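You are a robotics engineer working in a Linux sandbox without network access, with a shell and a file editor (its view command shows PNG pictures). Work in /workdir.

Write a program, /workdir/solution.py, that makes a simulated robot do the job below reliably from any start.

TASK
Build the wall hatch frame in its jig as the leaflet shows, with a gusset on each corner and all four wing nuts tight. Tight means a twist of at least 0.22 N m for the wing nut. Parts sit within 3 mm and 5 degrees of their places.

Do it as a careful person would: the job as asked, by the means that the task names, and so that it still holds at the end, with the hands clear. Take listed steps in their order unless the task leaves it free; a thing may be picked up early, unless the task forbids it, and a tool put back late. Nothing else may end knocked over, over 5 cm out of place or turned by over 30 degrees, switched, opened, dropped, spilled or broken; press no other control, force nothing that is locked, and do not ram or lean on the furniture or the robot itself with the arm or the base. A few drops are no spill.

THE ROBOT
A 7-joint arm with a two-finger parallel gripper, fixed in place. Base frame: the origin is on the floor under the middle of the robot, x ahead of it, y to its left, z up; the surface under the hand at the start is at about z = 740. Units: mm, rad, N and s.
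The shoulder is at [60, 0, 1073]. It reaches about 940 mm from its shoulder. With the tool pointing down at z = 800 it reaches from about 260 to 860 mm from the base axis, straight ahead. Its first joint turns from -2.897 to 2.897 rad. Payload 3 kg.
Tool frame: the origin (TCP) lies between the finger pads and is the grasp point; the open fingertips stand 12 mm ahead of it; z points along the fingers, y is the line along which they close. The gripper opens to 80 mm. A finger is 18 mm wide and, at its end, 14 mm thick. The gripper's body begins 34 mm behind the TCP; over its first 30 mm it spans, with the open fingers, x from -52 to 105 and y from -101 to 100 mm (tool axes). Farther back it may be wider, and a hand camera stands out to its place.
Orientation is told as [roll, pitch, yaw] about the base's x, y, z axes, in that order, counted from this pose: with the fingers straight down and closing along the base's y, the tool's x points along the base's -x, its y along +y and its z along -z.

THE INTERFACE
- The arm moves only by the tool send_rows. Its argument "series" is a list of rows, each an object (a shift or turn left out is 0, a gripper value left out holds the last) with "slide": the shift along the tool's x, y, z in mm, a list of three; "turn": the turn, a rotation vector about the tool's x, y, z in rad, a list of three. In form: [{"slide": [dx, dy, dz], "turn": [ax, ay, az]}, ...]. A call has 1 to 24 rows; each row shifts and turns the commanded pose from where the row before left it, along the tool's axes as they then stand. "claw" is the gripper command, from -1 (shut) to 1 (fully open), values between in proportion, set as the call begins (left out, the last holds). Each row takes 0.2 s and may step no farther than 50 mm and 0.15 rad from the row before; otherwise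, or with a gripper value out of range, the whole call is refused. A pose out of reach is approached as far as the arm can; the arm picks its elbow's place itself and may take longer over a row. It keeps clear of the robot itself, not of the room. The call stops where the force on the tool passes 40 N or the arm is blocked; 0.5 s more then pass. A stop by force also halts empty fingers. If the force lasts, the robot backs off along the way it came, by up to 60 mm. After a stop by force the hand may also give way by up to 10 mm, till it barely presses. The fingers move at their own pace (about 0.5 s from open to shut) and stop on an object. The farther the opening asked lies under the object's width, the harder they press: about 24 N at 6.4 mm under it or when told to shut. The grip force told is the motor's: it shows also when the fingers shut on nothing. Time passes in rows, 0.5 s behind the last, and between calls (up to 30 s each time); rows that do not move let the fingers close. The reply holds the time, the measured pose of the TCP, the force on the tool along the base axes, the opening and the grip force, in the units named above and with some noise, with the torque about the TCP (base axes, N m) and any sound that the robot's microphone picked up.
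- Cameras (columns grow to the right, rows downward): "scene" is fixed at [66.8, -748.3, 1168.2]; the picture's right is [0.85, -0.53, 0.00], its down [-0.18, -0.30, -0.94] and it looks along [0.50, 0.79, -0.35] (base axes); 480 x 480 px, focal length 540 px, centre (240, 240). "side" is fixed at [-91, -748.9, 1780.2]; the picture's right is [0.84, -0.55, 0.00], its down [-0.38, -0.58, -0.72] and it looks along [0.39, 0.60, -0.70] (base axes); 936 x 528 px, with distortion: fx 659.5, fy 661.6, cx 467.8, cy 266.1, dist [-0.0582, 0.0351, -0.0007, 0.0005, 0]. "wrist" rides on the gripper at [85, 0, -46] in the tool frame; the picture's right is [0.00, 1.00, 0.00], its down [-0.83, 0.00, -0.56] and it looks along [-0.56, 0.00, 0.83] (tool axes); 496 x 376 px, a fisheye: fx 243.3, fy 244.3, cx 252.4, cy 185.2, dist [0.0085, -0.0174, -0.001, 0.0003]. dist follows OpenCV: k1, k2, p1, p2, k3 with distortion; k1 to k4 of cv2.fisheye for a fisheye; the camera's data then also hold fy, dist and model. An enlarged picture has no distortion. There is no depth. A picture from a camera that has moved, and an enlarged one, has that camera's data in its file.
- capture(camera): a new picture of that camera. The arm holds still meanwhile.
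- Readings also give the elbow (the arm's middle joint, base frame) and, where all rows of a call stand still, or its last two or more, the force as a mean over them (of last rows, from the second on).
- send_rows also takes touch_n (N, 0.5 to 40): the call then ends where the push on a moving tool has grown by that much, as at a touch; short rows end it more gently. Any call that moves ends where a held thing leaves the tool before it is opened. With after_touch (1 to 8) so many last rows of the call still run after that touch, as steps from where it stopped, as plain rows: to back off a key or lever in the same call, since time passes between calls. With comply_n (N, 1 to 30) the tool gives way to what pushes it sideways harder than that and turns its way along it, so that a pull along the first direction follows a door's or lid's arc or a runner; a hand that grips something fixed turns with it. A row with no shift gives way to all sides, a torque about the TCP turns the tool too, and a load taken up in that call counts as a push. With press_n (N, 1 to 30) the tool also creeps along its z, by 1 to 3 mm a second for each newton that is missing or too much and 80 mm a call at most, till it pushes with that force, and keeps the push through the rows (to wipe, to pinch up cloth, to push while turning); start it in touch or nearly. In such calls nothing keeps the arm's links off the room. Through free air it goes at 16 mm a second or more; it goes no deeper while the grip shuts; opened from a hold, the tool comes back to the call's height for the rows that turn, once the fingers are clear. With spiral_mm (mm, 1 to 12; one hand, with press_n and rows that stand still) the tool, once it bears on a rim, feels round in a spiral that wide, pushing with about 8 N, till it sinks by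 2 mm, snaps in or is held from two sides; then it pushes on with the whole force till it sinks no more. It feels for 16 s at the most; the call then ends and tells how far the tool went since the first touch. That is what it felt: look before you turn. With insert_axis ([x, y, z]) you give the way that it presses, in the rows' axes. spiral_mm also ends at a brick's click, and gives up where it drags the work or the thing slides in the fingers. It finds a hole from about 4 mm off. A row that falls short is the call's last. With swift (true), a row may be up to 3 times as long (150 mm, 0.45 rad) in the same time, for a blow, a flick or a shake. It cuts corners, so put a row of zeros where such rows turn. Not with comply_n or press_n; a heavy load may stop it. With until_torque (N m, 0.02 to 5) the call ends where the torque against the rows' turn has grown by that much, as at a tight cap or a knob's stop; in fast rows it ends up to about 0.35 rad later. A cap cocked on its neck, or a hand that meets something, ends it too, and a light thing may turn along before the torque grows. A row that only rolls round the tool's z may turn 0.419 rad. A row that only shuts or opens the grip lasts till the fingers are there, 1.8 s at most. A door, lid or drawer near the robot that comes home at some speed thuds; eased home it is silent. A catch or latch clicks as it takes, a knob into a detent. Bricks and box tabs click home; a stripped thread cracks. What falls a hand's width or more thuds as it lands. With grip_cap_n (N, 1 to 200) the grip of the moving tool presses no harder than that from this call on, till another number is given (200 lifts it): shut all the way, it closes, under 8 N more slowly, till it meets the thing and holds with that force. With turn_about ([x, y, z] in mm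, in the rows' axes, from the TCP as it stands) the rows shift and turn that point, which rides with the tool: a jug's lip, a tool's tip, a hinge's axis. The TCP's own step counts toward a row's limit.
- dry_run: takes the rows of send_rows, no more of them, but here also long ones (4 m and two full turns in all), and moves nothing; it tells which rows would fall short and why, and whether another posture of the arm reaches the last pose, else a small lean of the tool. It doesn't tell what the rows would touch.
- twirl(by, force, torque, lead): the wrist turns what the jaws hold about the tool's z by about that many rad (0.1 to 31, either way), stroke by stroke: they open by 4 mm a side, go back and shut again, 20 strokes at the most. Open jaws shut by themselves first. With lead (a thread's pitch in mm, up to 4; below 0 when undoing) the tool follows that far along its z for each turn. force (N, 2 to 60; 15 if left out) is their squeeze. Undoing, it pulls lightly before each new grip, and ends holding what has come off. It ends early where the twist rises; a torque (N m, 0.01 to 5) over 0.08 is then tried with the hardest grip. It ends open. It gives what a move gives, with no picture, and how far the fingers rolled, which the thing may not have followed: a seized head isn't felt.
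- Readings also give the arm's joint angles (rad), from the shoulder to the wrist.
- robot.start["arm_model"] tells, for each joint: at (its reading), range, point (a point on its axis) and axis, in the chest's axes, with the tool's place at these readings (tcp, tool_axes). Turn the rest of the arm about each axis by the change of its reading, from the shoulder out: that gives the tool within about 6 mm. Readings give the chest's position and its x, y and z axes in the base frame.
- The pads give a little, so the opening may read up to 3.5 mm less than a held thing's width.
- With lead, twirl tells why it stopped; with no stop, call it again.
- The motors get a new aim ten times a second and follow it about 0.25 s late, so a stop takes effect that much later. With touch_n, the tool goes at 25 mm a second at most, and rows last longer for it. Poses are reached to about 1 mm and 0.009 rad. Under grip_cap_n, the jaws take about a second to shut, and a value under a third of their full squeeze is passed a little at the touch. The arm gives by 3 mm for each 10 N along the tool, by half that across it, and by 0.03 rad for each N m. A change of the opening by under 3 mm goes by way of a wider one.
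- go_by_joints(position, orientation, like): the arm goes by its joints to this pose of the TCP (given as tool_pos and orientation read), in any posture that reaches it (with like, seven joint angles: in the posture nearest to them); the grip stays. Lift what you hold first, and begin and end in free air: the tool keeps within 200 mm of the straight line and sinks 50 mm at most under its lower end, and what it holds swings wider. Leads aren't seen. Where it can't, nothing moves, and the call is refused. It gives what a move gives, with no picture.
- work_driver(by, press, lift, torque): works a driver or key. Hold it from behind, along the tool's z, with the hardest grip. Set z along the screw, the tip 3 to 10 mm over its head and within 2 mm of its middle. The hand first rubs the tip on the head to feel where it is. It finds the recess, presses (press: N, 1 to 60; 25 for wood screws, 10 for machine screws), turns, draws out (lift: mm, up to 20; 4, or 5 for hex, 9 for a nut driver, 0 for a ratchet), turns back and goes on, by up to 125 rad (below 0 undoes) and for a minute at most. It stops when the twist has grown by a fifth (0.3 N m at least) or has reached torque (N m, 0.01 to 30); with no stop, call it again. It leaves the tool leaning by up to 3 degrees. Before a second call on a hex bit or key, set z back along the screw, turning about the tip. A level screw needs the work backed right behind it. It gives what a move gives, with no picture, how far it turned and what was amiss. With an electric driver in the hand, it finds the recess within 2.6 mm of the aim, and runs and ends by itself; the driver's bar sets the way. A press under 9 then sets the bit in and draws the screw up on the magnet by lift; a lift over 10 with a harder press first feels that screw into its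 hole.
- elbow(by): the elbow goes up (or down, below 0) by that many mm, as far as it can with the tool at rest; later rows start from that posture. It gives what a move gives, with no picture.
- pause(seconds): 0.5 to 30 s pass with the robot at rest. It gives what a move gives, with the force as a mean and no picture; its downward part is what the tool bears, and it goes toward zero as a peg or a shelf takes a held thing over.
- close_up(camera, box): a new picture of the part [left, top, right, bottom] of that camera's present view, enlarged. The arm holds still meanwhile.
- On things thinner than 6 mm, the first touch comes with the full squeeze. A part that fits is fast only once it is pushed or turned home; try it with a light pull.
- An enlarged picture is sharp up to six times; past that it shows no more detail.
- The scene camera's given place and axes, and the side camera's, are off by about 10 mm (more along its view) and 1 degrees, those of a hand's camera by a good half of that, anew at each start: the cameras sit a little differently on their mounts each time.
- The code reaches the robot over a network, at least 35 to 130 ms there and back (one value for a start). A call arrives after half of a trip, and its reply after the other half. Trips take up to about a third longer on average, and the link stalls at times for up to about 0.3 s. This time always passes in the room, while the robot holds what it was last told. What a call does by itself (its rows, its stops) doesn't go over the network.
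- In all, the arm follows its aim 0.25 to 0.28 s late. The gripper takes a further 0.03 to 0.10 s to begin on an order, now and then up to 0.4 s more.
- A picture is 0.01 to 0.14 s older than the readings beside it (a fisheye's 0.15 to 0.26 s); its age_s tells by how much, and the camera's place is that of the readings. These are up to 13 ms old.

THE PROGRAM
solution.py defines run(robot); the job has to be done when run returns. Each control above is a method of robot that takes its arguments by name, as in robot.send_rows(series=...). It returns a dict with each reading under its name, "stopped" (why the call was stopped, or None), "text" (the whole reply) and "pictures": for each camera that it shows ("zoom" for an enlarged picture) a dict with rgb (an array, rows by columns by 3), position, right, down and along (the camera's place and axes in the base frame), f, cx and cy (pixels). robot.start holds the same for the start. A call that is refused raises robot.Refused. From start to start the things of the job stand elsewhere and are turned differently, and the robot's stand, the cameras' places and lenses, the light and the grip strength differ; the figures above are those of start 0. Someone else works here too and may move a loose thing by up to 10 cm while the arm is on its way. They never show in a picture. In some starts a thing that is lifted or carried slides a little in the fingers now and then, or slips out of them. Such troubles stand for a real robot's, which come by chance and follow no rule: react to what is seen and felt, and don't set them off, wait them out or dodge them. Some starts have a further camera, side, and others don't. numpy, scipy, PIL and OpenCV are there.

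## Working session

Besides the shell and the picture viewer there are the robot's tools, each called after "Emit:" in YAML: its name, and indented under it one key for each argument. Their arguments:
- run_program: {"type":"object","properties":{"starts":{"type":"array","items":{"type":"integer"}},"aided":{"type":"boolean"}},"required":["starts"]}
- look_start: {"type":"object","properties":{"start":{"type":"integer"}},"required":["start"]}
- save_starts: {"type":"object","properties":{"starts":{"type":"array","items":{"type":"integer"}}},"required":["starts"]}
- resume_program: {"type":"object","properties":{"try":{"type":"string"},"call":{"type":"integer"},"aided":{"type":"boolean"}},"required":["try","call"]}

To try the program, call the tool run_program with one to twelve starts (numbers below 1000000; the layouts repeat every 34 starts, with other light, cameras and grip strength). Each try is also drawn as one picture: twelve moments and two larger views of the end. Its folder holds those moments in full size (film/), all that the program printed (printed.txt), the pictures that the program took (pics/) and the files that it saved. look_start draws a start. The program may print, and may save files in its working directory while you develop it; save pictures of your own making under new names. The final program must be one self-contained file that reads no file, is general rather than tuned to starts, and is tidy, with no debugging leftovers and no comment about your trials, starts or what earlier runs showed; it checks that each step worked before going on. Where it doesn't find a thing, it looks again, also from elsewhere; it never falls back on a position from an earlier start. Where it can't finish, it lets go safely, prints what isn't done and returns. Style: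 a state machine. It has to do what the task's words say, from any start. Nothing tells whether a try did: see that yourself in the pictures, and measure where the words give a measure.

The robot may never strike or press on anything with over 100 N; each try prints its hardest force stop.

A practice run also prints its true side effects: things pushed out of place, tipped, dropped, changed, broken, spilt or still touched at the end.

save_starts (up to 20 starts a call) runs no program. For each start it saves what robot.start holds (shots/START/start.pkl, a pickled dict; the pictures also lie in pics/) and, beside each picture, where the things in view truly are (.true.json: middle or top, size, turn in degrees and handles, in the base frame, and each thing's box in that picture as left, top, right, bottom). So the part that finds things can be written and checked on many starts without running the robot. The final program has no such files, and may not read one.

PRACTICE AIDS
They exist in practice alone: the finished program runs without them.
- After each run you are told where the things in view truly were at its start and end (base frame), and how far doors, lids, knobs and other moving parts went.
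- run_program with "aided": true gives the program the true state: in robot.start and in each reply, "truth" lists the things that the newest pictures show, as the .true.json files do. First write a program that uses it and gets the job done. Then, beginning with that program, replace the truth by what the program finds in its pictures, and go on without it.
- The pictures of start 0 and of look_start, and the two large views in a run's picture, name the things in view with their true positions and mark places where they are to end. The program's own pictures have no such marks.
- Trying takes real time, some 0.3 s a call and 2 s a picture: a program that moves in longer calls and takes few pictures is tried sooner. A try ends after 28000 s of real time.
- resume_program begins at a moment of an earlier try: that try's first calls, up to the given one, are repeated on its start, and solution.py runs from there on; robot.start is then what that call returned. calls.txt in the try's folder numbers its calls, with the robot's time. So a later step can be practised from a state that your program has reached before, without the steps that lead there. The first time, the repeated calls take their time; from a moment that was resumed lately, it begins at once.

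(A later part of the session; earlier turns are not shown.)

```bash
cd /workdir/dev; cat src/60_job.py
```

```text
# ---------------------------------------------------------------- the job

FIRM = np.array([3, 0.7, 0.1, 0.001, 0.01, 0.001])         # how a part can lie between the pads otherwise than thought
SLID = np.array([10, 0.1, 5, 0.001, 0.3, 0.001])
SEATED = np.array([0.4, 0.4, 0.01, 1e-5, 1e-5, 0.003])     # how a part of the frame can
RISEN = np.array([1, 1, 3, 0.02, 0.03, 0.02])
FINE = (1.5, 1, 0.8)
NUDGES = (0, 0), (0, 0), (0, .9), (0, -.9), (1.3, 0), (-1.3, 0)
PIVOT_TORQUE = 170.                                        # N mm that the pads bear without letting a part tilt
TIGHT = 0.4                                                # N m, with a margin over the 0.22 asked for
PUSH_POINTS = {RAIL: [(-70, 0, 0), (70, 0, 0)], END_STUD: [(-30, 0, 0), (30, 0, 0)], INNER_STUD: [(-75, 0, 0), (75, 0, 0)],
               BLOCK: [(-15, 0, 0), (15, 0, 0)], GUSSET: [(5, 5, 0)]}
WINGS_FREE = 43.                                           # the opening that lets a nut's wings pass
MOST_SETBACKS, MOST_PLANS = 25, 80


class Job:
    """The state machine: each state is a method that gives the next one.  A Setback in any state leads to `recover`."""

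    def __init__(self, robot):
        self.arm = Arm(robot)
        self.jig = self.world = self.white = self.plan = None
        self.held = None                     # the pose of the part in the hand, in the tool frame
        self.setbacks = self.plans_made = self.attempt = self.searches = 0
        self.rims, self.proven, self.risen = [], [], []
        self.inspected = RAIL                # the kind of part whose turn it was at the last inspection

    def step(self, state):
        try:
            return state()
        except Setback as setback:
            print(f'{state.__name__}: {setback}')
            self.setbacks += 1
            return self.recover if self.setbacks < MOST_SETBACKS else self.stop

    def run(self, state):
        while state:
            state = self.step(state)

    # ---- moving and looking

    def travel(self, goal, **options):
        load = boxes() if self.held is None else moved(self.held, self.plan.part.kind.bulk)
        path = self.world.route(self.arm.pose, goal, load, self.plan.part if len(load) else None)[0] if self.world else [goal]
        if self.arm.move(*path, **options):
            raise Setback('the hand was stopped on its way')

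    def view_of(self, point, distance, tilt, turn=0.):
        self.travel(looking_at(point, distance, bearing(point) + turn, tilt, self.arm.mount), claw=1)
        return self.arm.look()

    def jig_views(self):
        return [self.view_of(self.jig[:3, 3], 300, tilt, turn) for turn, tilt in ((PI, 0.6), (PI / 2, 0.5), (-PI / 2, 0.7), (0, 0.45))]

    def bench_views(self, aside=0.):
        points = carry(self.jig, [(x + aside, y, -PLATE) for x, y in BENCH_LOOKS])
        return [self.view_of(point, 400, np.clip((norm((point - SHOULDER)[:2]) - 360) / 570, 0, 0.7)) for point in points]

    def look_at(self, part):
        return self.arm.look(170 if part.kind.radius > 90 else 110, part.pose[:3, 3])

    def rate_from_here(self, part, **options):
        """Fits the part's pose to a new picture; gives the merit."""
        part.pose, merit = rate(part.kind, part.pose, [self.look_at(part)], self.world.occluders(part), self.white, **options)
        return merit

    def closer_views(self, views, kind, T):
        """Enlarged pictures of a place, from where the three nearest of these views were taken."""
        middle, closer = carry(T, kind.inside.mean(0)), []
        for view in sorted((view for view in views if view.shows(middle)), key=lambda view: norm(view.eye - middle))[:3]:
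            self.travel(view.tool)
            closer.append(self.arm.look(int(min(135, 35 + 0.7 * kind.radius)), middle))
        return closer

    def find_stray(self, kind, views):
        """Tells whether a missing part of that kind has been found."""
        found = [self.world.confirm(kind, T, self.closer_views(views, kind, T), self.white)
                 for T in self.world.guesses(kind, views, self.white)]
        T, merit = max(found, key=second, default=(None, 0))
        if merit > 0.4:
            self.world.add_stray(kind, T)
        return merit > 0.4

    def look_in_hand(self):
        """Finds how the part lies between the pads.  Gives the view and the share of the part's edges that fit.
        The pads centre the part: if it seems to lie to one side, the camera does."""
        arm, part, tool = self.arm, self.plan.part, self.arm.pose
        view, others = arm.look(135 if part.kind.radius > 20 else 80, tool[:3, 3]), self.world.occluders(part)
        play = self.plan.grip.spot.play * np.array([0, 0, 0, 0, 0, 0.1])
        T, share = fit(part.kind.shape, tool @ self.held, [view], others, FIRM + play, tool, FINE)
        centring = pose((0, (self.held - inv(tool) @ T)[1, 3], 0))
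        self.held = centring @ inv(tool) @ T
        if share > 0.75:
            arm.mount = centring @ arm.mount
            view.set_mount(arm.mount)
        else:
            slid = max((fit(part.kind.shape, tool @ pose((x, 0, z), (0, pitch, 0)) @ self.held, [view], others, SLID, tool)
                        for x in (0, -5, 5) for z in (0, 6) for pitch in (0, -.2, .2)), key=second)
            if slid[1] > share + 0.08:
                self.held, share = inv(tool) @ slid[0], slid[1]
        part.pose = tool @ self.held
        return view, share

    def let_go(self, opening):
        self.arm.open(opening)
        self.held = None

    # ---- states: finding things

    def find_jig(self):
        guesses = [T[:3, 3] for T in jig_guesses(self.arm.robot.start['pictures'].values())]
        for point in guesses + [carry(flat(0, 0, TABLE_Z, turn), (560, 0, 0)) for turn in (0, 0.4, 0.8, -0.4, -0.8)]:
            seen = find_cleats(self.view_of(point, 400, 0.35))
            if seen:
                self.jig = seen[0]
                return self.survey
        print('The jig is not in sight.')
        return self.stop

    def survey(self):
        views = self.jig_views() + self.bench_views()
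        jig, mount, share = calibrate(views, self.jig, self.arm.mount)
        if share < 0.4:
            raise Setback('the pictures of the jig do not agree')
        self.jig, self.arm.mount, self.white = jig, mount, plate_tint(views, jig)
        self.world = World(jig, find_leaflet(views, jig @ flat(0, 0, -PLATE), self.white)[0])
        for kind in BLOCK, GUSSET, END_STUD, RAIL, INNER_STUD, NUT:
            self.world.take_stock(kind, views, self.white)
        return self.choose

    def search(self):
        """Looks over the bench again, each time from other places, for what has moved or is missing."""
        world = self.world
        views = self.bench_views(aside=(0, 50, -30)[self.searches])
        for part in world.loose():
            part.pose, merit = rate(part.kind, part.pose, views, world.occluders(part), self.white)
            if merit < 0.4:
                world.strike_off(part)
        for kind in KINDS:
            while world.missing(kind) and self.find_stray(kind, views):
                pass
        self.searches = (self.searches + 1) * any(map(world.missing, KINDS)) % 3
        if self.searches:
            return self.search
        return self.choose if not world.free_slots() or world.loose(world.free_slots()[0].kind) else self.finish

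    def choose(self):
        world, self.plan = self.world, None
        kind = world.free_slots()[0].kind if world.free_slots() else None
        self.plans_made += 1
        if self.plans_made > MOST_PLANS:
            return self.finish
        if kind is not self.inspected:
            self.inspected = kind
            return self.inspect
        if kind is None:
            return self.next_nut
        if not world.loose(kind):
            return self.search
        self.plan = next(filter(None, world.plans()), None)
        if self.plan is None:
            print(f'No {kind.name} can be got at.')
            return self.finish
        return self.approach

    # ---- states: fetching a part

    def approach(self):
        plan, part = self.plan, self.plan.part
        self.travel(self.world.hover(part.pose @ plan.grip.tool), claw=claw_for(plan.opening))
        if self.rate_from_here(part) < 0.4:
            raise Setback(f'the {part.kind.name} is not where it was')
        return self.tip_up if isinstance(plan.grip, Tipping) else self.grasp

    def tip_up(self):
        arm, way, part = self.arm, self.plan.grip, self.plan.part
        T = self.world.settled(part.kind, part.pose)
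        over = shifted(T @ way.tool, 8 * UP)
        if arm.move(over, step=10, touch_n=4):
            raise Setback(f'the hand touched something on its way down to the {part.kind.name}')
        arm.settle(over, 0.7)
        arm.lower(over[2, 3] - 9, step=2, touch_n=2.5)
        arm.move(*[T @ tool for tool in (*way.arc, way.clear_of_it)])
        arm.move(shifted(arm.pose, 60 * UP), step=15)
        self.world.strike_off(part)
        return self.search

    def grasp(self):
        arm, grip, part = self.arm, self.plan.grip, self.plan.part
        tool = part.pose @ grip.tool
        tips = corners(moved(tool, finger_boxes(self.plan.opening)))[:, 2].min()
        over = shifted(tool, UP * (corners(moved(part.pose, part.kind.bulk))[:, 2].max() - tips + 4))
        self.world.misses.append(tool)
        for goal, within in (over, 0.8 if grip.width > 70 else 1.5), (tool, 1.5):
            if arm.move(goal, step=10, touch_n=4):
                raise Setback(f'the hand touched something on its way down to the {part.kind.name}')
            arm.settle(goal, within)
        arm.shut()
        miss = inv(arm.pose) @ tool
        self.held = pose(miss[:3, 3] * (1, 0, 1), turn_of(miss) * (0, 1, 0)) @ inv(grip.hold)
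        allowed = 0.6 * grip.width if part.toppled() else min(2.5, grip.width / 2)
        if abs(arm.width - grip.width + 0.7) > allowed or (self.plan.slot and self.look_in_hand()[1] < 0.42):
            self.let_go(self.plan.opening)
            raise Setback(f'the fingers did not get the {part.kind.name} as meant')
        self.world.misses.pop()
        arm.loaded = True
        return self.bring

    def bring(self):
        plan, self.attempt = self.plan, 0
        self.rims = JOINTS[plan.part.kind].rims if plan.slot else [14]
        if plan.slot and plan.part.kind is NUT:
            plan.goal = plan.goal @ flat(0, 0, 0, stroke_end(plan.goal) + PI - tool_angles(plan.goal @ inv(self.held))[0])
        self.travel(shifted(plan.goal @ inv(self.held), UP * (self.rims[0] + 8)))
        return self.aim if plan.slot else self.set_down

    def set_down(self):
        arm, plan, part = self.arm, self.plan, self.plan.part
        if not part.toppled():
            self.look_in_hand()
        tool = plan.goal @ inv(self.held)
        arm.move(shifted(tool, 10 * UP), step=10, touch_n=3)
        arm.lower(tool[2, 3] - 10, step=2, touch_n=3)
        self.let_go(plan.grip.width + 16)
        part.pose, part.in_reach = plan.goal, not part.toppled()
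        arm.move(shifted(arm.pose, 60 * UP))
        if part.toppled() or self.rate_from_here(part) < 0.4:
            self.world.strike_off(part)
            return self.search
        return self.choose

    # ---- states: fitting a part

    def home(self):
        """The tool's pose when the part in the hand is in its place."""
        return self.world.seat(self.plan.part.kind, self.plan.goal) @ flat(*NUDGES[self.attempt], 0) @ inv(self.held)

    def try_again(self, why):
        """Draws the part back over the edge that it has to pass."""
        self.arm.lower(self.home()[2, 3] + self.rims[0] + 4, step=4)
        if self.attempt + 1 == len(NUDGES):
            raise Setback(f'the {self.plan.part.kind.name} {why}')
        self.attempt += 1
        return self.aim

    def aim(self):
        world, part = self.world, self.plan.part
        view, share = self.look_in_hand()
        if share < 0.42:
            raise Setback(f'the {part.kind.name} has moved in the fingers')
        for mate in {world.mate(part.kind, end) for end in carry(self.plan.goal, JOINTS[part.kind].ends)} - {None}:
            T, share = fit(mate.kind.shape, mate.pose, [view], world.occluders(mate), SEATED, reaches=FINE)
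            if share > 0.5:
                mate.pose = T
        return self.start_thread if part.kind is NUT else self.enter

    def wiggle(self, radius, push):
        joint, home = JOINTS[self.plan.part.kind], self.home()
        middle = carry(home @ self.held, joint.ends.mean(0))
        self.arm.wiggle(home, middle, radius, 0.5 * radius / joint.lever, push)

    def enter(self):
        arm, joint, home = self.arm, JOINTS[self.plan.part.kind], self.home()
        rim = home[2, 3] + self.rims[0]
        push = np.clip(PIVOT_TORQUE / norm(carry(self.held, joint.ends)[:, :2], axis=1).max(), 1.3, 4)
        arm.settle(shifted(home, UP * (self.rims[0] + 3)), 0.6, joint.lever)
        arm.lower(rim - 5, step=2, touch_n=min(push, 2.2))
        for radius in 0.6, 1.1, 1.6, 2.2:
            if arm.pose[2, 3] > rim - 3.5:
                self.wiggle(radius, push)
        if arm.pose[2, 3] > rim - 3.5:
            return self.try_again('does not go in')
        ahead = [height for height in self.rims if home[2, 3] + height - 3.5 < arm.pose[2, 3]]
        self.rims = ahead or self.rims[-1:]
        return self.enter if ahead else self.press

    def press(self):
        arm, z = self.arm, self.home()[2, 3]
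        arm.lower(z - 1.5, step=3, touch_n=8, comply_n=1.5)
        for push in 4, 8:
            if arm.pose[2, 3] > z + 1.2:
                self.wiggle(0.6, push)
        return self.release if arm.pose[2, 3] < z + 1.7 else self.try_again('does not go home')

    def release(self):
        part = self.plan.part
        self.let_go(self.plan.grip.width + 9)
        self.world.add_to_frame(self.plan)
        self.arm.move(shifted(self.arm.pose, 60 * UP))
        return self.choose if self.rate_from_here(part, reaches=(2, *FINE)) > 0.4 else self.inspect

    def inspect(self):
        """Looks the frame over from four sides, for parts that stand proud or are gone."""
        world, views = self.world, self.jig_views()
        self.plan, self.risen = None, []
        for part in [part for part in world.parts if part.slot]:
            T, merit = rate(part.kind, part.pose, views, world.occluders(part), self.white, freedom=RISEN, reaches=(3, 2, *FINE))
            if merit < 0.2:
                world.strike_off(part)
                raise Setback(f'one {part.kind.name} is not in its place')
            if part.kind is not NUT and (carry(T, part.kind.body) - carry(part.meant, part.kind.body))[:, 2].max() > 2:
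                self.risen.append(part)
        return self.push_home

    def push_home(self):
        """Pushes the parts that stand proud down with the shut fingers."""
        if not self.risen:
            return self.choose
        part = self.risen.pop(0)
        top = carry(part.pose, (0, 0, part.kind.body[:, 2].max()))
        for end in carry(part.pose, PUSH_POINTS[part.kind]):
            tool = tool_pose((*end[:2], top[2] + 12), bearing(end))
            self.travel(shifted(tool, 10 * UP), claw=-1)
            self.arm.lower(tool[2, 3] - 4, step=2, touch_n=8)
            self.arm.lower(tool[2, 3] + 10)
        return self.push_home

    # ---- states: the wing nuts

    def start_thread(self):
        """Half a turn with a light push; then a light pull must meet the weight of the frame."""
        arm, home = self.arm, self.home()
        arm.settle(shifted(home, UP * (self.rims[0] + 3)), 0.5, 0)
        hanging = arm.force[2]
        arm.lower(home[2, 3] + 3, step=2, touch_n=2.5)
        if self.attempt:
            self.wiggle(1, 3)
        turning = [row(self.held @ flat(0, 0, 0, -0.149) @ inv(self.held))] * 21
        arm.rows(turning + [STILL] * 3, press_n=3, insert_axis=(-self.held[:3, 2]).tolist())
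        z = arm.pose[2, 3]
        arm.lower(z + 3.5, step=2)
        if arm.force[2] > hanging - 0.8 and not 1 < home[2, 3] + self.rims[0] - z < 3:
            return self.try_again('does not catch its thread')
        arm.lower(z, step=2)
        self.let_go(WINGS_FREE)
        self.world.add_to_frame(self.plan)
        arm.settle(self.nut_grip(self.plan.part, wrist_yaw(arm.pose)), 2, 0)
        return self.tighten

    def nut_grip(self, nut, yaw):
        return tool_pose(carry(self.world.seat(NUT, nut.meant), USUAL_GRIPS[NUT][0].hold[:3, 3]), yaw)

    def stroke_start(self, nut, wings):
        """The tool's pose at the start of a stroke, with the pads along wings that have that yaw."""
        least = stroke_end(nut.meant) + 0.6
        return self.nut_grip(nut, least + (wings - least) % PI)

    def tighten(self):
        """Half turns by the hub; near the end the wings bear on the pads, and the twist is read at rest."""
        arm, nut = self.arm, self.plan.part
        end = stroke_end(nut.meant)
        for _ in range(20):
            start = self.stroke_start(nut, wrist_yaw(arm.pose))
            arm.roll(wrist_yaw(arm.pose) - wrist_yaw(start), claw=claw_for(WINGS_FREE))
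            arm.settle(start, 0.8, 0)
            if arm.roll(wrist_yaw(arm.pose) - end, claw=-1, until_torque=0.2):
                while arm.torque[2] < TIGHT and wrist_yaw(arm.pose) > end - 0.3:
                    arm.roll(0.09)
            if arm.width < 8:
                arm.open(WINGS_FREE)
                self.world.strike_off(nut)
                raise Setback('the wing nut is not on its bolt')
            if arm.torque[2] >= TIGHT:
                break
        else:
            print('One wing nut does not get tight.')
        arm.open(WINGS_FREE)
        arm.move(shifted(arm.pose, 30 * UP))
        view, at = self.look_at(nut), self.world.seat(NUT, nut.meant)[:3, 3]
        nut.pose, _ = max((fit(NUT.shape, flat(*at, wrist_yaw(arm.pose) + lag), [view], reaches=FINE) for lag in (0, .2, .4, .6)),
                          key=second)
        return self.choose

    def next_nut(self):
        """When all is built, tries each nut once more: the frame may have settled under it."""
        slot = next((slot for slot in self.world.slots if slot.kind is NUT and slot not in self.proven), None)
        if slot is None:
            return self.finish
        self.proven.append(slot)
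        self.plan = Plan(slot.part, None, WINGS_FREE, slot.part.meant, slot, 0)
        start = self.stroke_start(slot.part, yaw_of(slot.part.pose))
        self.travel(shifted(start, 20 * UP), claw=claw_for(WINGS_FREE))
        self.arm.move(start, step=10, touch_n=4)
        return self.tighten

    # ---- states: trouble and the end

    def recover(self):
        """Puts down what the hand still holds; else looks for the part again."""
        plan, world = self.plan, self.world
        if world is None:
            return self.find_jig
        if self.arm.loaded:
            goal = world.parking(plan.part, plan.grip.spot.rest, inv(self.held), plan.grip.width)
            plan.slot, plan.goal = None, plan.origin if goal is None else goal
            return self.bring
        self.held = None
        self.arm.rise(50)
        if plan and plan.part in world.loose():
            world.strike_off(plan.part)
        return self.search

    def finish(self):
        self.view_of(self.jig[:3, 3], 330, 0.4)
        return self.stop

    def stop(self):
        """Lets go of whatever is still held, low over what is under it, and tells what is not done."""
        if self.arm.loaded:
            self.arm.loaded = False
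            self.arm.lower(TABLE_Z + 14, step=5, touch_n=3)
            self.arm.open(self.arm.width + 16)
            self.arm.move(shifted(self.arm.pose, 100 * UP))
        for kind in KINDS:
            left = len(self.world.free_slots(kind)) if self.world else kind.count
            if left:
                print(f'Not done: {left} x {kind.name}.')


def stroke_end(T):
    """The tool's yaw at the end of a half turn that keeps the camera on the robot's side of this place."""
    return bearing(T[:3, 3]) + 0.2 - PI / 2


def run(robot):
    job = Job(robot)
    job.run(job.find_jig)
```

```bash
cd /workdir/dev; cat src/50_plan.py
```

```text
# ---------------------------------------------------------------- planning: grips, places, and room for the hand

FRONT_EDGE = -244
BENCH_SPAN = (-425, 500, FRONT_EDGE, 370)          # where parts may lie, in the jig's axes
BENCH_LOOKS = (-90, -120), (-270, -120), (-270, 140), (-90, 140), (110, 140), (310, 140), (310, -120), (110, -120)
FURNITURE = boxes((-423, 900, FRONT_EDGE, 450, -60, -2), (-900, 900, 450, 500, 0, 800),              # bench, wall
                  (-515, -455, -170, -80, -100, 800), (-900, -452, -170, 450, 330, 370))       # the rack beside it
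CLUTTER = boxes((430, 551, 15, 126, 0, 74), (452, 528, -17, 100, 75, 76),                      # printer, its label
                (428, 472, -141, -69, 0, 30), (507, 554, -151, -69, 0, 32),                    # two cartons
                (545, 900, 190, 450, 0, 270))                                                  # the next job's leaflet
CARRY_HEIGHT = PLATE + BOLT_TOP + 9          # of a carried part's underside, over the bench


class Slot:
    """A part's place in the jig and the poses in which it fits."""

    def __init__(self, kind, at, yaws):
        self.kind, self.poses = kind, [flat(*at, yaw) for yaw in yaws]
        self.part = None


class Joint:
    """How a kind of part goes in: the parts that it joins, where it does, and at what heights over its place
    it has to pass an edge of theirs."""

    def __init__(self, mates, ends, rims, aside=0.):
        self.mates, self.ends, self.rims, self.aside = mates, np.array(ends, float), rims, aside
        self.lever = max(END_X - DOWEL_X, norm(self.ends[1] - self.ends[0]) / 2)


JOINTS = {RAIL: Joint((), [(-87, 0, 0), (87, 0, 0)], [10]),
          END_STUD: Joint((RAIL,), [(-RAIL_Y, 0, 0), (RAIL_Y, 0, 0)], [TALL, 19], aside=-0.3),
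          INNER_STUD: Joint((RAIL,), [(-RAIL_Y, 0, 0), (RAIL_Y, 0, 0)], [TALL, 19]),
          BLOCK: Joint((END_STUD, INNER_STUD), [(-38.5, 0, 0), (38.5, 0, 0)], [26]),
          GUSSET: Joint((RAIL,), [GUSSET_HOLE] * 2, [BOLT_TOP - TALL, 8]),
          NUT: Joint((RAIL,), [(0, 0, 0)] * 2, [BOLT_TOP - TALL - GUSSET_THICK])}


def frame_slots():
    ends = [(a, b) for b in (1, -1) for a in SIGNS]
    gussets = []
    for a, b in ends:
        yaw = np.arctan2(b, a) + 3 * PI / 4
        gussets.append(Slot(GUSSET, (a * END_X, b * RAIL_Y, TALL) - carry(flat(0, 0, 0, yaw), GUSSET_HOLE), [yaw]))
    return ([Slot(RAIL, (0, s * RAIL_Y, 0), (0, PI)) for s in (1, -1)]
            + [Slot(END_STUD, (s * END_X, 0, 0), [s * PI / 2]) for s in SIGNS]
            + [Slot(INNER_STUD, (s * INNER_X, 0, 0), [-s * PI / 2]) for s in SIGNS]
            + [Slot(BLOCK, (x, y, 12), (0, PI)) for x, y in [(0, 0)] + [(a * 87, b * GROOVE_Y) for a, b in ends]]
            + gussets
            + [Slot(NUT, (a * END_X, b * RAIL_Y, TALL + GUSSET_THICK), np.arange(8) * PI / 4) for a, b in ends])


class Spot:
    """Where the pads can meet a part at that rest: the place of their tips, their turn, the part's width there, how
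    poor a hold that is, the most that each figure of a Grip's manner may be, the most lean for fitting, and how
    far the part can stay skewed between the shut pads."""

    def __init__(self, at, yaw, width, cost, limits, fitting_lean=-1., play=0., rest=np.eye(4)):
        self.at, self.yaw, self.width, self.cost, self.limits = at, yaw, width, cost, np.array(limits)
        self.fitting_lean, self.play, self.rest = fitting_lean, play, rest


def bar_spots(offsets, tips, limits):
    return [Spot((x, 0, tips), 0, 19, abs(x) / 20, limits, 0.5 if abs(x) < 60 else -1)
            for x in {s * x for x in offsets for s in SIGNS}]


BAR_LIMITS, GUSSET_LIMITS = (4, 10, .85, .7, .35), (4, 3, .85, .35, .3)
SPOTS = {RAIL: bar_spots((0, 20, 70, 86), 18, BAR_LIMITS),
         END_STUD: bar_spots((0, 12, 56, 70), 18, BAR_LIMITS),
         INNER_STUD: bar_spots((17, 56, 70), 18, BAR_LIMITS),
         BLOCK: bar_spots((0, 14, 27), 6, (6, 11, .85, .7, .4)) + [Spot((0, 0, 8), PI / 2, 77, 5, (3, 8, .85, 0, 0))],
         GUSSET: [Spot((-0.25, -12.5, 3), PI / 2, 49.5, 0, GUSSET_LIMITS, 0.5),
                  Spot((-12.5, -0.25, 3), 0, 49.5, 0, GUSSET_LIMITS, 0.5),
                  Spot((-5.9, -5.9, 3), -PI / 4, 54, 1, GUSSET_LIMITS, 0.5)],
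         NUT: [Spot((0, 0, 2.5), 0, 13.6, 0, (3, 2.5, .85, .8, .25), 0, 0.5), Spot((0, 0, 8), PI / 2, 33, 2, (5, 3, .85, .2, .2)),
               *[Spot((x, 0, 6), 0, 3, 6, (1, 2, .6, .4, .25)) for x in (-17.5, 17.5)]]}


class Part:
    def __init__(self, kind, T):
        self.kind, self.pose = kind, T
        self.slot = self.meant = None
        self.in_reach = False                # known to stay so as the frame grows

    def toppled(self):
        return bool(self.kind.falls) and abs(roll_of(self.pose)) > 0.3

    def rest(self):
        return self.kind.rest(roll_of(self.pose) * self.toppled())

    def spots(self):
        """A toppled part is taken from above across whatever it shows to the pads."""
        if not self.toppled():
            return SPOTS[self.kind]
        width, height = self.kind.section(self.rest())
        if self.kind is NUT:
            return [Spot((0, 7, 1.5), PI / 2, 33, 0, (3, 2, .5, .3, .3), rest=self.rest())]
        return [Spot((spot.at[0], 0, max(height / 2 - 9, 3)), 0, width, spot.cost, spot.limits * (1, .6, 1, .7, 1), rest=self.rest())
                for spot in SPOTS[self.kind] if spot.yaw == 0]


class Grip:
    """A way to hold a part at a spot.  `hold` is the tool's pose in the part's frame.  The manner is how far the pads
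    are moved along and up, and how far the hand leans, is skewed and is rolled.  A skewed or rolled hand comes
    at `tool`, round a greater span, and squares the part as it shuts."""

    def __init__(self, spot, flip, manner):
        self.spot, self.flip, self.manner, self.width = spot, flip, np.array(manner, float), spot.width
        along, up, lean, skew, roll = manner
        turned = tool_pose((0, 0, 0), spot.yaw + flip, lean)
        side = np.cross(turned[:3, 1], UP)
        at = spot.at + side * along + UP * (abs(up) + 12 * np.cos(lean) + 9 * abs(np.sin(lean))) - turned[:3, 2] * (6, 6, 0)
        self.hold = inv(spot.rest) @ pose(at, np.clip(skew, -spot.play, spot.play) * UP) @ turned
        self.tool = inv(spot.rest) @ pose(at, skew * UP) @ pose(turn=roll * side) @ turned
        self.span = spot.width / np.cos(skew) / np.cos(roll) + 22 * np.tan(abs(skew)) + 20 * np.tan(abs(roll))
        self.cost = spot.cost + abs(self.manner) @ (0.2, 0.25, 6, 5, 14)
        self.for_fitting = abs(lean) <= spot.fitting_lean


def grips_at(spots):
    manners = [np.array([0, up, lean, skew, 0]) for up in (0, 6) for lean in (0, .25, -.25, .5, -.5, .75, -.75)
               for skew in (0, .3, -.3, .6, -.6)]
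    return sorted((Grip(spot, flip, manner) for spot in spots for flip in (0, PI) for manner in manners
                   if (abs(manner) <= spot.limits).all()), key=lambda grip: grip.cost)


USUAL_GRIPS = {kind: grips_at(spots) for kind, spots in SPOTS.items()}


class Tipping:
    """A way to roll a lying part over onto its next side: one fingertip presses on it just inside its upper edge,
    and follows the arc.  The tool's poses and the part's new pose are in the part's frame."""

    def __init__(self, kind, roll, x, flip):
        rest, side = kind.rest(roll), kind.rest(np.round(roll / (PI / 2)) * PI / 2)
        (width, height), past = kind.section(side), roll_of(rest @ inv(side))

        def rolled(angle):
            edge = pose((0, -np.copysign(width / 2, angle), 0))
            return edge @ pose(turn=(angle, 0, 0)) @ inv(edge) @ side

        to_part, self.arc = inv(rolled(past)), []
        for angle in np.linspace(past, 1.4, 12):
            corner, inside = carry(rolled(angle) @ inv(side), [(x, y - width / 2, height - 1.2) for y in (0, 3)])
            self.arc.append(to_part @ tool_pose((x, inside[1] + WIDEST / 2, max(corner[2], inside[2]) + 12), flip))
        self.tool, self.clear_of_it = self.arc[0], to_part @ shifted(inv(to_part) @ self.arc[-1], (0, -4, 2))
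        self.result = to_part @ rolled(PI / 2)


WIDEST, IMPOSSIBLE = 80.4, 100.


def pose_cost(tool, span, obstacles, margins=(8, 4)):
    """How awkward it is to bring the hand down to this pose round something so wide, and the opening to use.
    Over IMPOSSIBLE, the cost tells how much room or reach is lacking."""
    hard = max(strain(tool), strain(shifted(tool, 30 * UP)))
    body = min(gap(moved(shifted(tool, z * UP), HAND_BODY), obstacles, 10) for z in (0, 30, 60))
    wrist = min(gap(forearm_boxes(shifted(tool, z * UP)), obstacles) for z in (0, 75))
    options = []
    for margin in margins:
        opening = min(span + 2 * margin, WIDEST)
        room = min(margin, gap(moved(tool, finger_boxes(opening)), obstacles, 10))
        lack = max(0, 23 * (hard - 1)) + max(0, 1.5 - body) + max(0, 2 - room) + max(0, 16 - wrist) / 2
        tight = max(0, 7 - body) / 2 + max(0, 6 - room) / 2 + max(0, 28 - wrist) / 2
        options.append((IMPOSSIBLE + lack if lack else 2 * hard + tight, opening))
    return min(options)


def leeway(T, load, obstacles):
    """Zero if the arm, the open hand and its load have room at this pose; else, below zero, how much is lacking."""
    hand = np.vstack([HAND_BODY, boxes((-10, 10, -62, 62, -34, 12)), load])
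    return min(0, 8 * (1 - strain(T)), gap(moved(T, hand), obstacles, 10) - 4, (gap(forearm_boxes(T), obstacles) - 26) / 2)


class Plan:
    """How to take a part, and the pose to put it in: in a slot, or (with no slot) on the bench."""

    def __init__(self, part, grip, opening, goal, slot, cost):
        self.part, self.grip, self.opening, self.goal, self.slot, self.cost = part, grip, opening, goal, slot, cost
        self.origin = part.pose


class World:
    """What is known to be on the bench."""

    def __init__(self, jig, leaflet):
        self.jig, self.bench = jig, jig @ flat(0, 0, -PLATE)
        self.clutter = np.vstack([moved(self.bench, CLUTTER), moved(leaflet, LEAFLET.bulk)])
        self.fixed = np.vstack([moved(self.bench, FURNITURE), moved(jig, JIG.solid), self.clutter])
        self.parts, self.slots = [], frame_slots()
        self.misses = []                     # tool poses at which a grasp has failed
        self.chance = np.random.default_rng(0)

    def obstacles(self, without=None):
        return np.vstack([self.fixed] + [moved(p.pose, p.kind.bulk) for p in self.parts if p is not without])

    def occluders(self, without=None):
        return np.vstack([moved(self.jig, JIG.solid)] + [moved(p.pose, p.kind.shape.solid) for p in self.parts if p is not without])

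    def obstacles_later(self, part):
        """The obstacles as they will be when it is this part's turn."""
        rank = KINDS.index(part.kind)
        return np.vstack([self.fixed] + [moved(p.pose, p.kind.bulk) for p in self.loose() if KINDS.index(p.kind) > rank]
                         + [moved(self.jig @ s.poses[0], s.kind.bulk) for s in self.slots if KINDS.index(s.kind) <= rank])

    def loose(self, kind=None):
        return [p for p in self.parts if p.slot is None and kind in (None, p.kind)]

    def free_slots(self, kind=None):
        return [slot for slot in self.slots if slot.part is None and kind in (None, slot.kind)]

    def missing(self, kind):
        return len(self.free_slots(kind)) - len(self.loose(kind))

    def room(self, kind, T):
        """How far a part at T is from the nearest thing; below zero it would be in it."""
        return gap(moved(T, kind.shape.solid), np.vstack([self.fixed[:1], self.occluders()]))

    def likeliest(self, kind, rest, views, white, height, most):
        poses = candidates(kind, rest, views, shifted(self.bench, height * UP), BENCH_SPAN, white)
        return list(islice((T for T in poses if self.room(kind, T) > -9), most))

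    def take_stock(self, kind, views, white):
        """Adds the parts of the kind that stand upright on the bench."""
        found = [rate(kind, T, views, self.occluders(), white)
                 for T in self.likeliest(kind, np.eye(4), views, white, 0, kind.count + 5)]
        for T, merit in sorted(found, key=second, reverse=True):
            if merit > 0.3 and self.missing(kind) and self.room(kind, T) > -2.5:
                self.parts.append(Part(kind, T))

    def breed(self, kind, poses, views, white, rounds):
        """Fits poses of a loose part to what is new in the views, and jolts the best of them, fewer each round."""
        others, middle = np.vstack([self.occluders(), self.clutter]), kind.inside.mean(0)
        views = [view.without([(JIG, self.jig)] + [(p.kind.shape, p.pose) for p in self.parts]) for view in views]

        def rated(T):
            T, merit = rate(kind, T, views, others, white, freedom=ANY_WAY, reaches=(6, 4, 2.5, 1.2), strict=True)
            on_clutter = hidden(self.clutter, carry(T, middle) - 999 * UP, carry(T, [middle]))[0]
            return T, merit / (1 + (self.room(kind, T) / 7) ** 4) * (not on_clutter)

        def jolted(T):
            turn = self.chance.normal(size=3) * (0.5, 6 / kind.radius, 3 / kind.radius)
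            return T @ pose(middle + self.chance.normal(size=3) * (kind.radius / 12, 3, 3), turn) @ pose(-middle)

        found = list(map(rated, poses))
        for kept in rounds:
            found = [max([best] + [rated(jolted(best[0])) for _ in range(8)], key=second)
                     for best in sorted(found, key=second, reverse=True)[:kept]]
        return sorted(found, key=second, reverse=True)

    def guesses(self, kind, views, white):
        """Where a missing part may be, lying in any way and on anything: up to three places."""
        poses = [T for roll in (0, *kind.falls) for height in (0, 12, 28, 50)
                 for T in self.likeliest(kind, kind.rest(roll), views, white, height, 3)]
        found, places = self.breed(kind, poses, views, white, (20, 14, 10, 8)), []
        for T, merit in found:
            if merit > 0.6 * found[0][1] > 0.1 and all(norm((T - U)[:3, 3]) > 60 for U in places):
                places.append(T)
        return places[:3]

    def confirm(self, kind, guess, views, white):
        """The pose and merit of a part near the guess in enlarged views; it may be turned any way round its middle."""
        middle = pose(kind.inside.mean(0))
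        turns = [pose(turn=UP * yaw) @ pose(turn=(roll, 0, 0)) for roll in np.arange(4) * PI / 2
                 for yaw in np.arange(0, 2 * PI, PI if kind.radius > 35 else PI / 4)]
        return self.breed(kind, [guess @ middle @ turn @ inv(middle) for turn in turns], views, white, (6, 4, 3, 2, 2))[0]

    def add_stray(self, kind, T):
        if kind in TURNED_OVER and T[2, 2] < -0.7:
            T = T @ TURNED_OVER[kind]
        part, settled = Part(kind, T), self.settled(kind, T)
        if settled is not None and not part.toppled():
            part.pose = settled
        self.parts.append(part)

    def settled(self, kind, T):
        """The pose close to T at which the part lies flat on the bench or the plate, or None."""
        rest, body = kind.nearest_rest(T), carry(T, kind.body)
        for level in self.bench[2, 3], self.jig[2, 3]:
            U = flat(0, 0, level, yaw_of(T @ inv(rest))) @ rest
            U = shifted(U, (body - carry(U, kind.body)).mean(0) * (1, 1, 0))
            if abs(body - carry(U, kind.body)).max() < 5:
                return U

    def add_to_frame(self, plan):
        part = plan.part
        part.pose, part.meant, part.slot, plan.slot.part = plan.goal, plan.goal, plan.slot, part

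    def strike_off(self, part):
        """Forgets a part that is not where it was thought to be."""
        self.parts.remove(part)
        if part.slot:
            part.slot.part = None

    def mate(self, kind, point):
        """The part of the frame that one of this kind joins at that point."""
        return min((p for p in self.parts if p.slot and p.kind in JOINTS[kind].mates), default=None,
                   key=lambda p: norm((abs(carry(inv(p.pose), point)[:2]) - (p.kind.radius, 0)).clip(0)))

    def seat(self, kind, T):
        """The pose T in the frame, moved as far as the parts that it joins lie off their own places."""
        ends = carry(T, JOINTS[kind].ends)
        one, other = (carry(mate.pose @ inv(mate.meant), end) - end if mate else np.zeros(3)
                       for end, mate in ((end, self.mate(kind, end)) for end in ends))
        along, middle = ends[1] - ends[0], ends.mean(0)
        turn = np.cross(along, other - one)[2] / (along @ along + 1)
        return pose(middle + (one + other) / 2 * (1, 1, 0), turn * UP) @ shifted(T, -middle) @ flat(0, JOINTS[kind].aside, 0)

    def take_cost(self, T, grip, obstacles):
        tool = T @ grip.tool
        cost, opening = pose_cost(tool, grip.span, obstacles)
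        misses = sum(norm((tool - miss)[:3, 3]) + 50 * norm(turn_of(inv(miss) @ tool)) < 10 for miss in self.misses)
        return cost + (grip.cost + 2 * misses) * (1 if cost < IMPOSSIBLE else 0.1), opening

    def easy_to_take(self, kind, T, obstacles, most):
        grips = itertools.takewhile(lambda grip: grip.cost < most, USUAL_GRIPS[kind])
        return any(self.take_cost(T, grip, obstacles)[0] < most for grip in grips)

    def takes(self, part):
        """Cost, opening and grip of the ways to take a part: usual ones and, if all are poor, ones bred from them."""
        obstacles, chance = self.obstacles(part), self.chance

        def rated(grip):
            return *self.take_cost(part.pose, grip, obstacles), grip

        def bred(takes, size):
            for _ in range(30):
                _, _, grip = takes[min(chance.geometric(0.4), len(takes)) - 1]
                step, limits = size * chance.normal(size=5) * (chance.random(5) < 0.7), grip.spot.limits
                takes.append(rated(Grip(grip.spot, grip.flip, np.clip(grip.manner + step * limits, -limits, limits))))
                takes.sort(key=first)
            return takes

        spots = part.spots()
        takes = sorted(map(rated, grips_at(spots)), key=first)
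        if takes[0][0] > 7:
            lines = [[take for take in takes if (take[2].spot, take[2].flip) == (spot, flip)]
                     for spot in spots for flip in (0, PI)]
            for size, kept in zip(np.geomspace(0.8, 0.03, 20), np.geomspace(14, 2, 20)):
                lines = sorted((bred(line, size) for line in lines), key=lambda line: line[0][0])[:round(kept)]
            takes = [line[0] for line in lines]
        return [take for take in takes if take[0] < IMPOSSIBLE]

    def best_slot(self, kind, hold, width, obstacles):
        """Cost, pose and slot of the easiest place for a part that is held so."""
        return min(((pose_cost(self.jig @ T @ hold, width, obstacles, [4])[0] + 0.01 * i, self.jig @ T, slot)
                    for i, slot in enumerate(self.free_slots(kind)) for T in slot.poses), key=first)

    def plan_fitting(self, part, most=8.):
        """The best way straight into a slot, or None."""
        best, obstacles = None, self.obstacles(part)
        for grip in USUAL_GRIPS[part.kind]:
            if grip.for_fitting and grip.cost + 1 < most:
                cost, opening = self.take_cost(part.pose, grip, obstacles)
                if cost + 1 < most:
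                    more, goal, slot = self.best_slot(part.kind, grip.hold, grip.width, obstacles)
                    if cost + more < most:
                        best, most = Plan(part, grip, opening, goal, slot, cost + more), cost + more
        return best

    def tipping(self, kind, T, obstacles):
        """Cost and way of the easiest tipping of a part that lies flat at T."""
        ways = [Tipping(kind, roll_of(T), x * kind.radius, flip) for x in (0, -.2, .2) for flip in (0, PI)]
        return min(((max(pose_cost(T @ tool, WIDEST - 8, obstacles, [4])[0] for tool in (way.tool, way.clear_of_it))
                     + IMPOSSIBLE * (gap(moved(shifted(T @ way.result, 6 * UP), kind.bulk), obstacles) < 3) + 0.1 * i, way)
                    for i, way in enumerate(ways[:2] if kind is NUT else ways)), key=first)

    def plan_tipping(self, part):
        T = self.settled(part.kind, part.pose)
        if T is not None:
            cost, way = self.tipping(part.kind, T, self.obstacles(part))
            if cost < IMPOSSIBLE:
                return Plan(part, way, WIDEST, T @ way.result, None, cost)

    def parking(self, part, rest, hold, width):
        """A free place for a part that is held so, where it is easy to take or to tip up; or None."""
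        kind, now, later = part.kind, self.obstacles(part), self.obstacles_later(part)
        things = np.vstack([now, later])
        tops = corners(things)[:, 2].reshape(-1, 8).max(1) - self.bench[2, 3]
        lying = kind.rest(np.copysign(PI / 2, roll_of(rest))) if rest[2, 2] < 1 else None
        start = part.pose @ hold
        places = [*itertools.product(range(-330, 331, 30), range(-200, 131, 30), [0], np.arange(8) * PI / 4),
                  *itertools.product([0], (-20, 0, 20), [PLATE], (0, PI))]
        origin = inv(self.bench) @ part.pose @ inv(rest)
        places.sort(key=lambda place: norm(place[:2] - origin[:2, 3]) + 10 * abs(wrap(place[3] - yaw_of(origin))))
        for room, place in itertools.product((25, 10), places):
            frame = self.bench @ flat(*place)
            bulk = moved(frame @ rest, kind.bulk)
            if (gap(bulk, things[tops > place[2] + 1]) > room and carry(inv(self.bench), corners(bulk))[:, 1].min() > FRONT_EDGE + 25
                    and pose_cost(frame @ rest @ hold, width, now, [6])[0] < 3
                    and (self.easy_to_take(kind, frame, later, 1.2) if lying is None else
                         self.tipping(kind, frame @ lying, now)[0] < 3)
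                    and self.route(start, frame @ rest @ hold, moved(inv(hold), kind.bulk), part)[1] > -2):
                return frame @ rest

    def plan_parking(self, part):
        for cost, opening, grip in self.takes(part)[:3]:
            goal = self.parking(part, grip.spot.rest, grip.hold, grip.width)
            if goal is not None:
                return Plan(part, grip, opening, goal, None, cost)

    def plans(self):
        """What might be done next, the most pressing first: right what has toppled; fetch out what the growing
        frame would shut in; fit a part of the kind whose turn it is; move it, or a neighbour, to a better place."""
        kind = self.free_slots()[0].kind
        for part in filter(Part.toppled, self.loose()):
            yield self.plan_tipping(part) or self.plan_parking(part)
        upright = [part for part in self.loose() if not part.toppled()]
        for part in upright:
            part.in_reach = part.in_reach or self.easy_to_take(part.kind, part.pose, self.obstacles_later(part), 7)
            if not part.in_reach and gap(moved(part.pose, part.kind.bulk), moved(self.jig, JIG.solid), 100) < 100:
                yield self.plan_parking(part)
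        yield min(filter(None, (self.plan_fitting(part) for part in upright if part.kind is kind)),
                  key=lambda plan: plan.cost, default=None)
        near = [(min(gap(moved(p.pose, p.kind.bulk), moved(q.pose, q.kind.bulk), 60) for q in self.loose(kind)), p) for p in upright]
        yield from (self.plan_parking(part) for apart, part in sorted(near, key=first) if apart < 60)

    def hover(self, tool):
        """A pose over this one from which the camera sees what is to be gripped."""
        inward, obstacles = unit((self.jig[:3, 3] - tool[:3, 3]) * (1, 1, 0)), self.obstacles()
        return max((shifted(tool, UP * (self.bench[2, 3] + CARRY_HEIGHT + 22 + up - tool[2, 3]) + inward * back)
                    for back in (0, 20, 40, 70) for up in (0, 25)), key=lambda T: leeway(T, boxes(), obstacles))

    def route(self, start, goal, load, carried):
        """Poses that lead up from the start, across and down to the goal: the lowest and straightest that are clear.
        Also gives the leeway along them, less that at their ends."""
        obstacles, body = self.obstacles(carried), np.vstack([finger_boxes(0), load])

        def lifted(T, height, inward=(0, 0, 0)):
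            lowest = corners(moved(T, body))[:, 2].min() - self.bench[2, 3]
            way = inward * unit((0, -60, 0) - carry(inv(self.bench), T[:3, 3]) * (1, 1, 0))
            return shifted(T, UP * max(0, height - lowest) + self.bench[:3, :3] @ way)

        inwards = [np.array((x, y, 0)) for x, y in ((0, 0), (50, 50), (110, 110), (110, 0), (0, 130))]
        enough = min(leeway(lifted(T, 60), boxes(), obstacles) for T in (start, goal)) - 0.5
        best, most = None, -np.inf
        for more, near, far in sorted(itertools.product((0, 20, 60), inwards, inwards), key=lambda w: w[0] + norm(w[1]) + norm(w[2])):
            up, down = lifted(start, CARRY_HEIGHT + more, near), lifted(goal, CARRY_HEIGHT + more, far)
            path = [lifted(start, 60) if near.any() else up, up, down, lifted(goal, 60) if far.any() else down]
            least = 0
            for T in (T for a, b in zip(path, path[1:]) for T in between(a, b, 30)):
                least = min(least, leeway(T, load, obstacles))
                if least <= most:
                    break
            else:
                best, most = path + [goal], least
            if most > enough:
                break
        return [b for a, b in zip([start] + best, best) if not np.allclose(a, b, atol=0.01)], most - enough
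```

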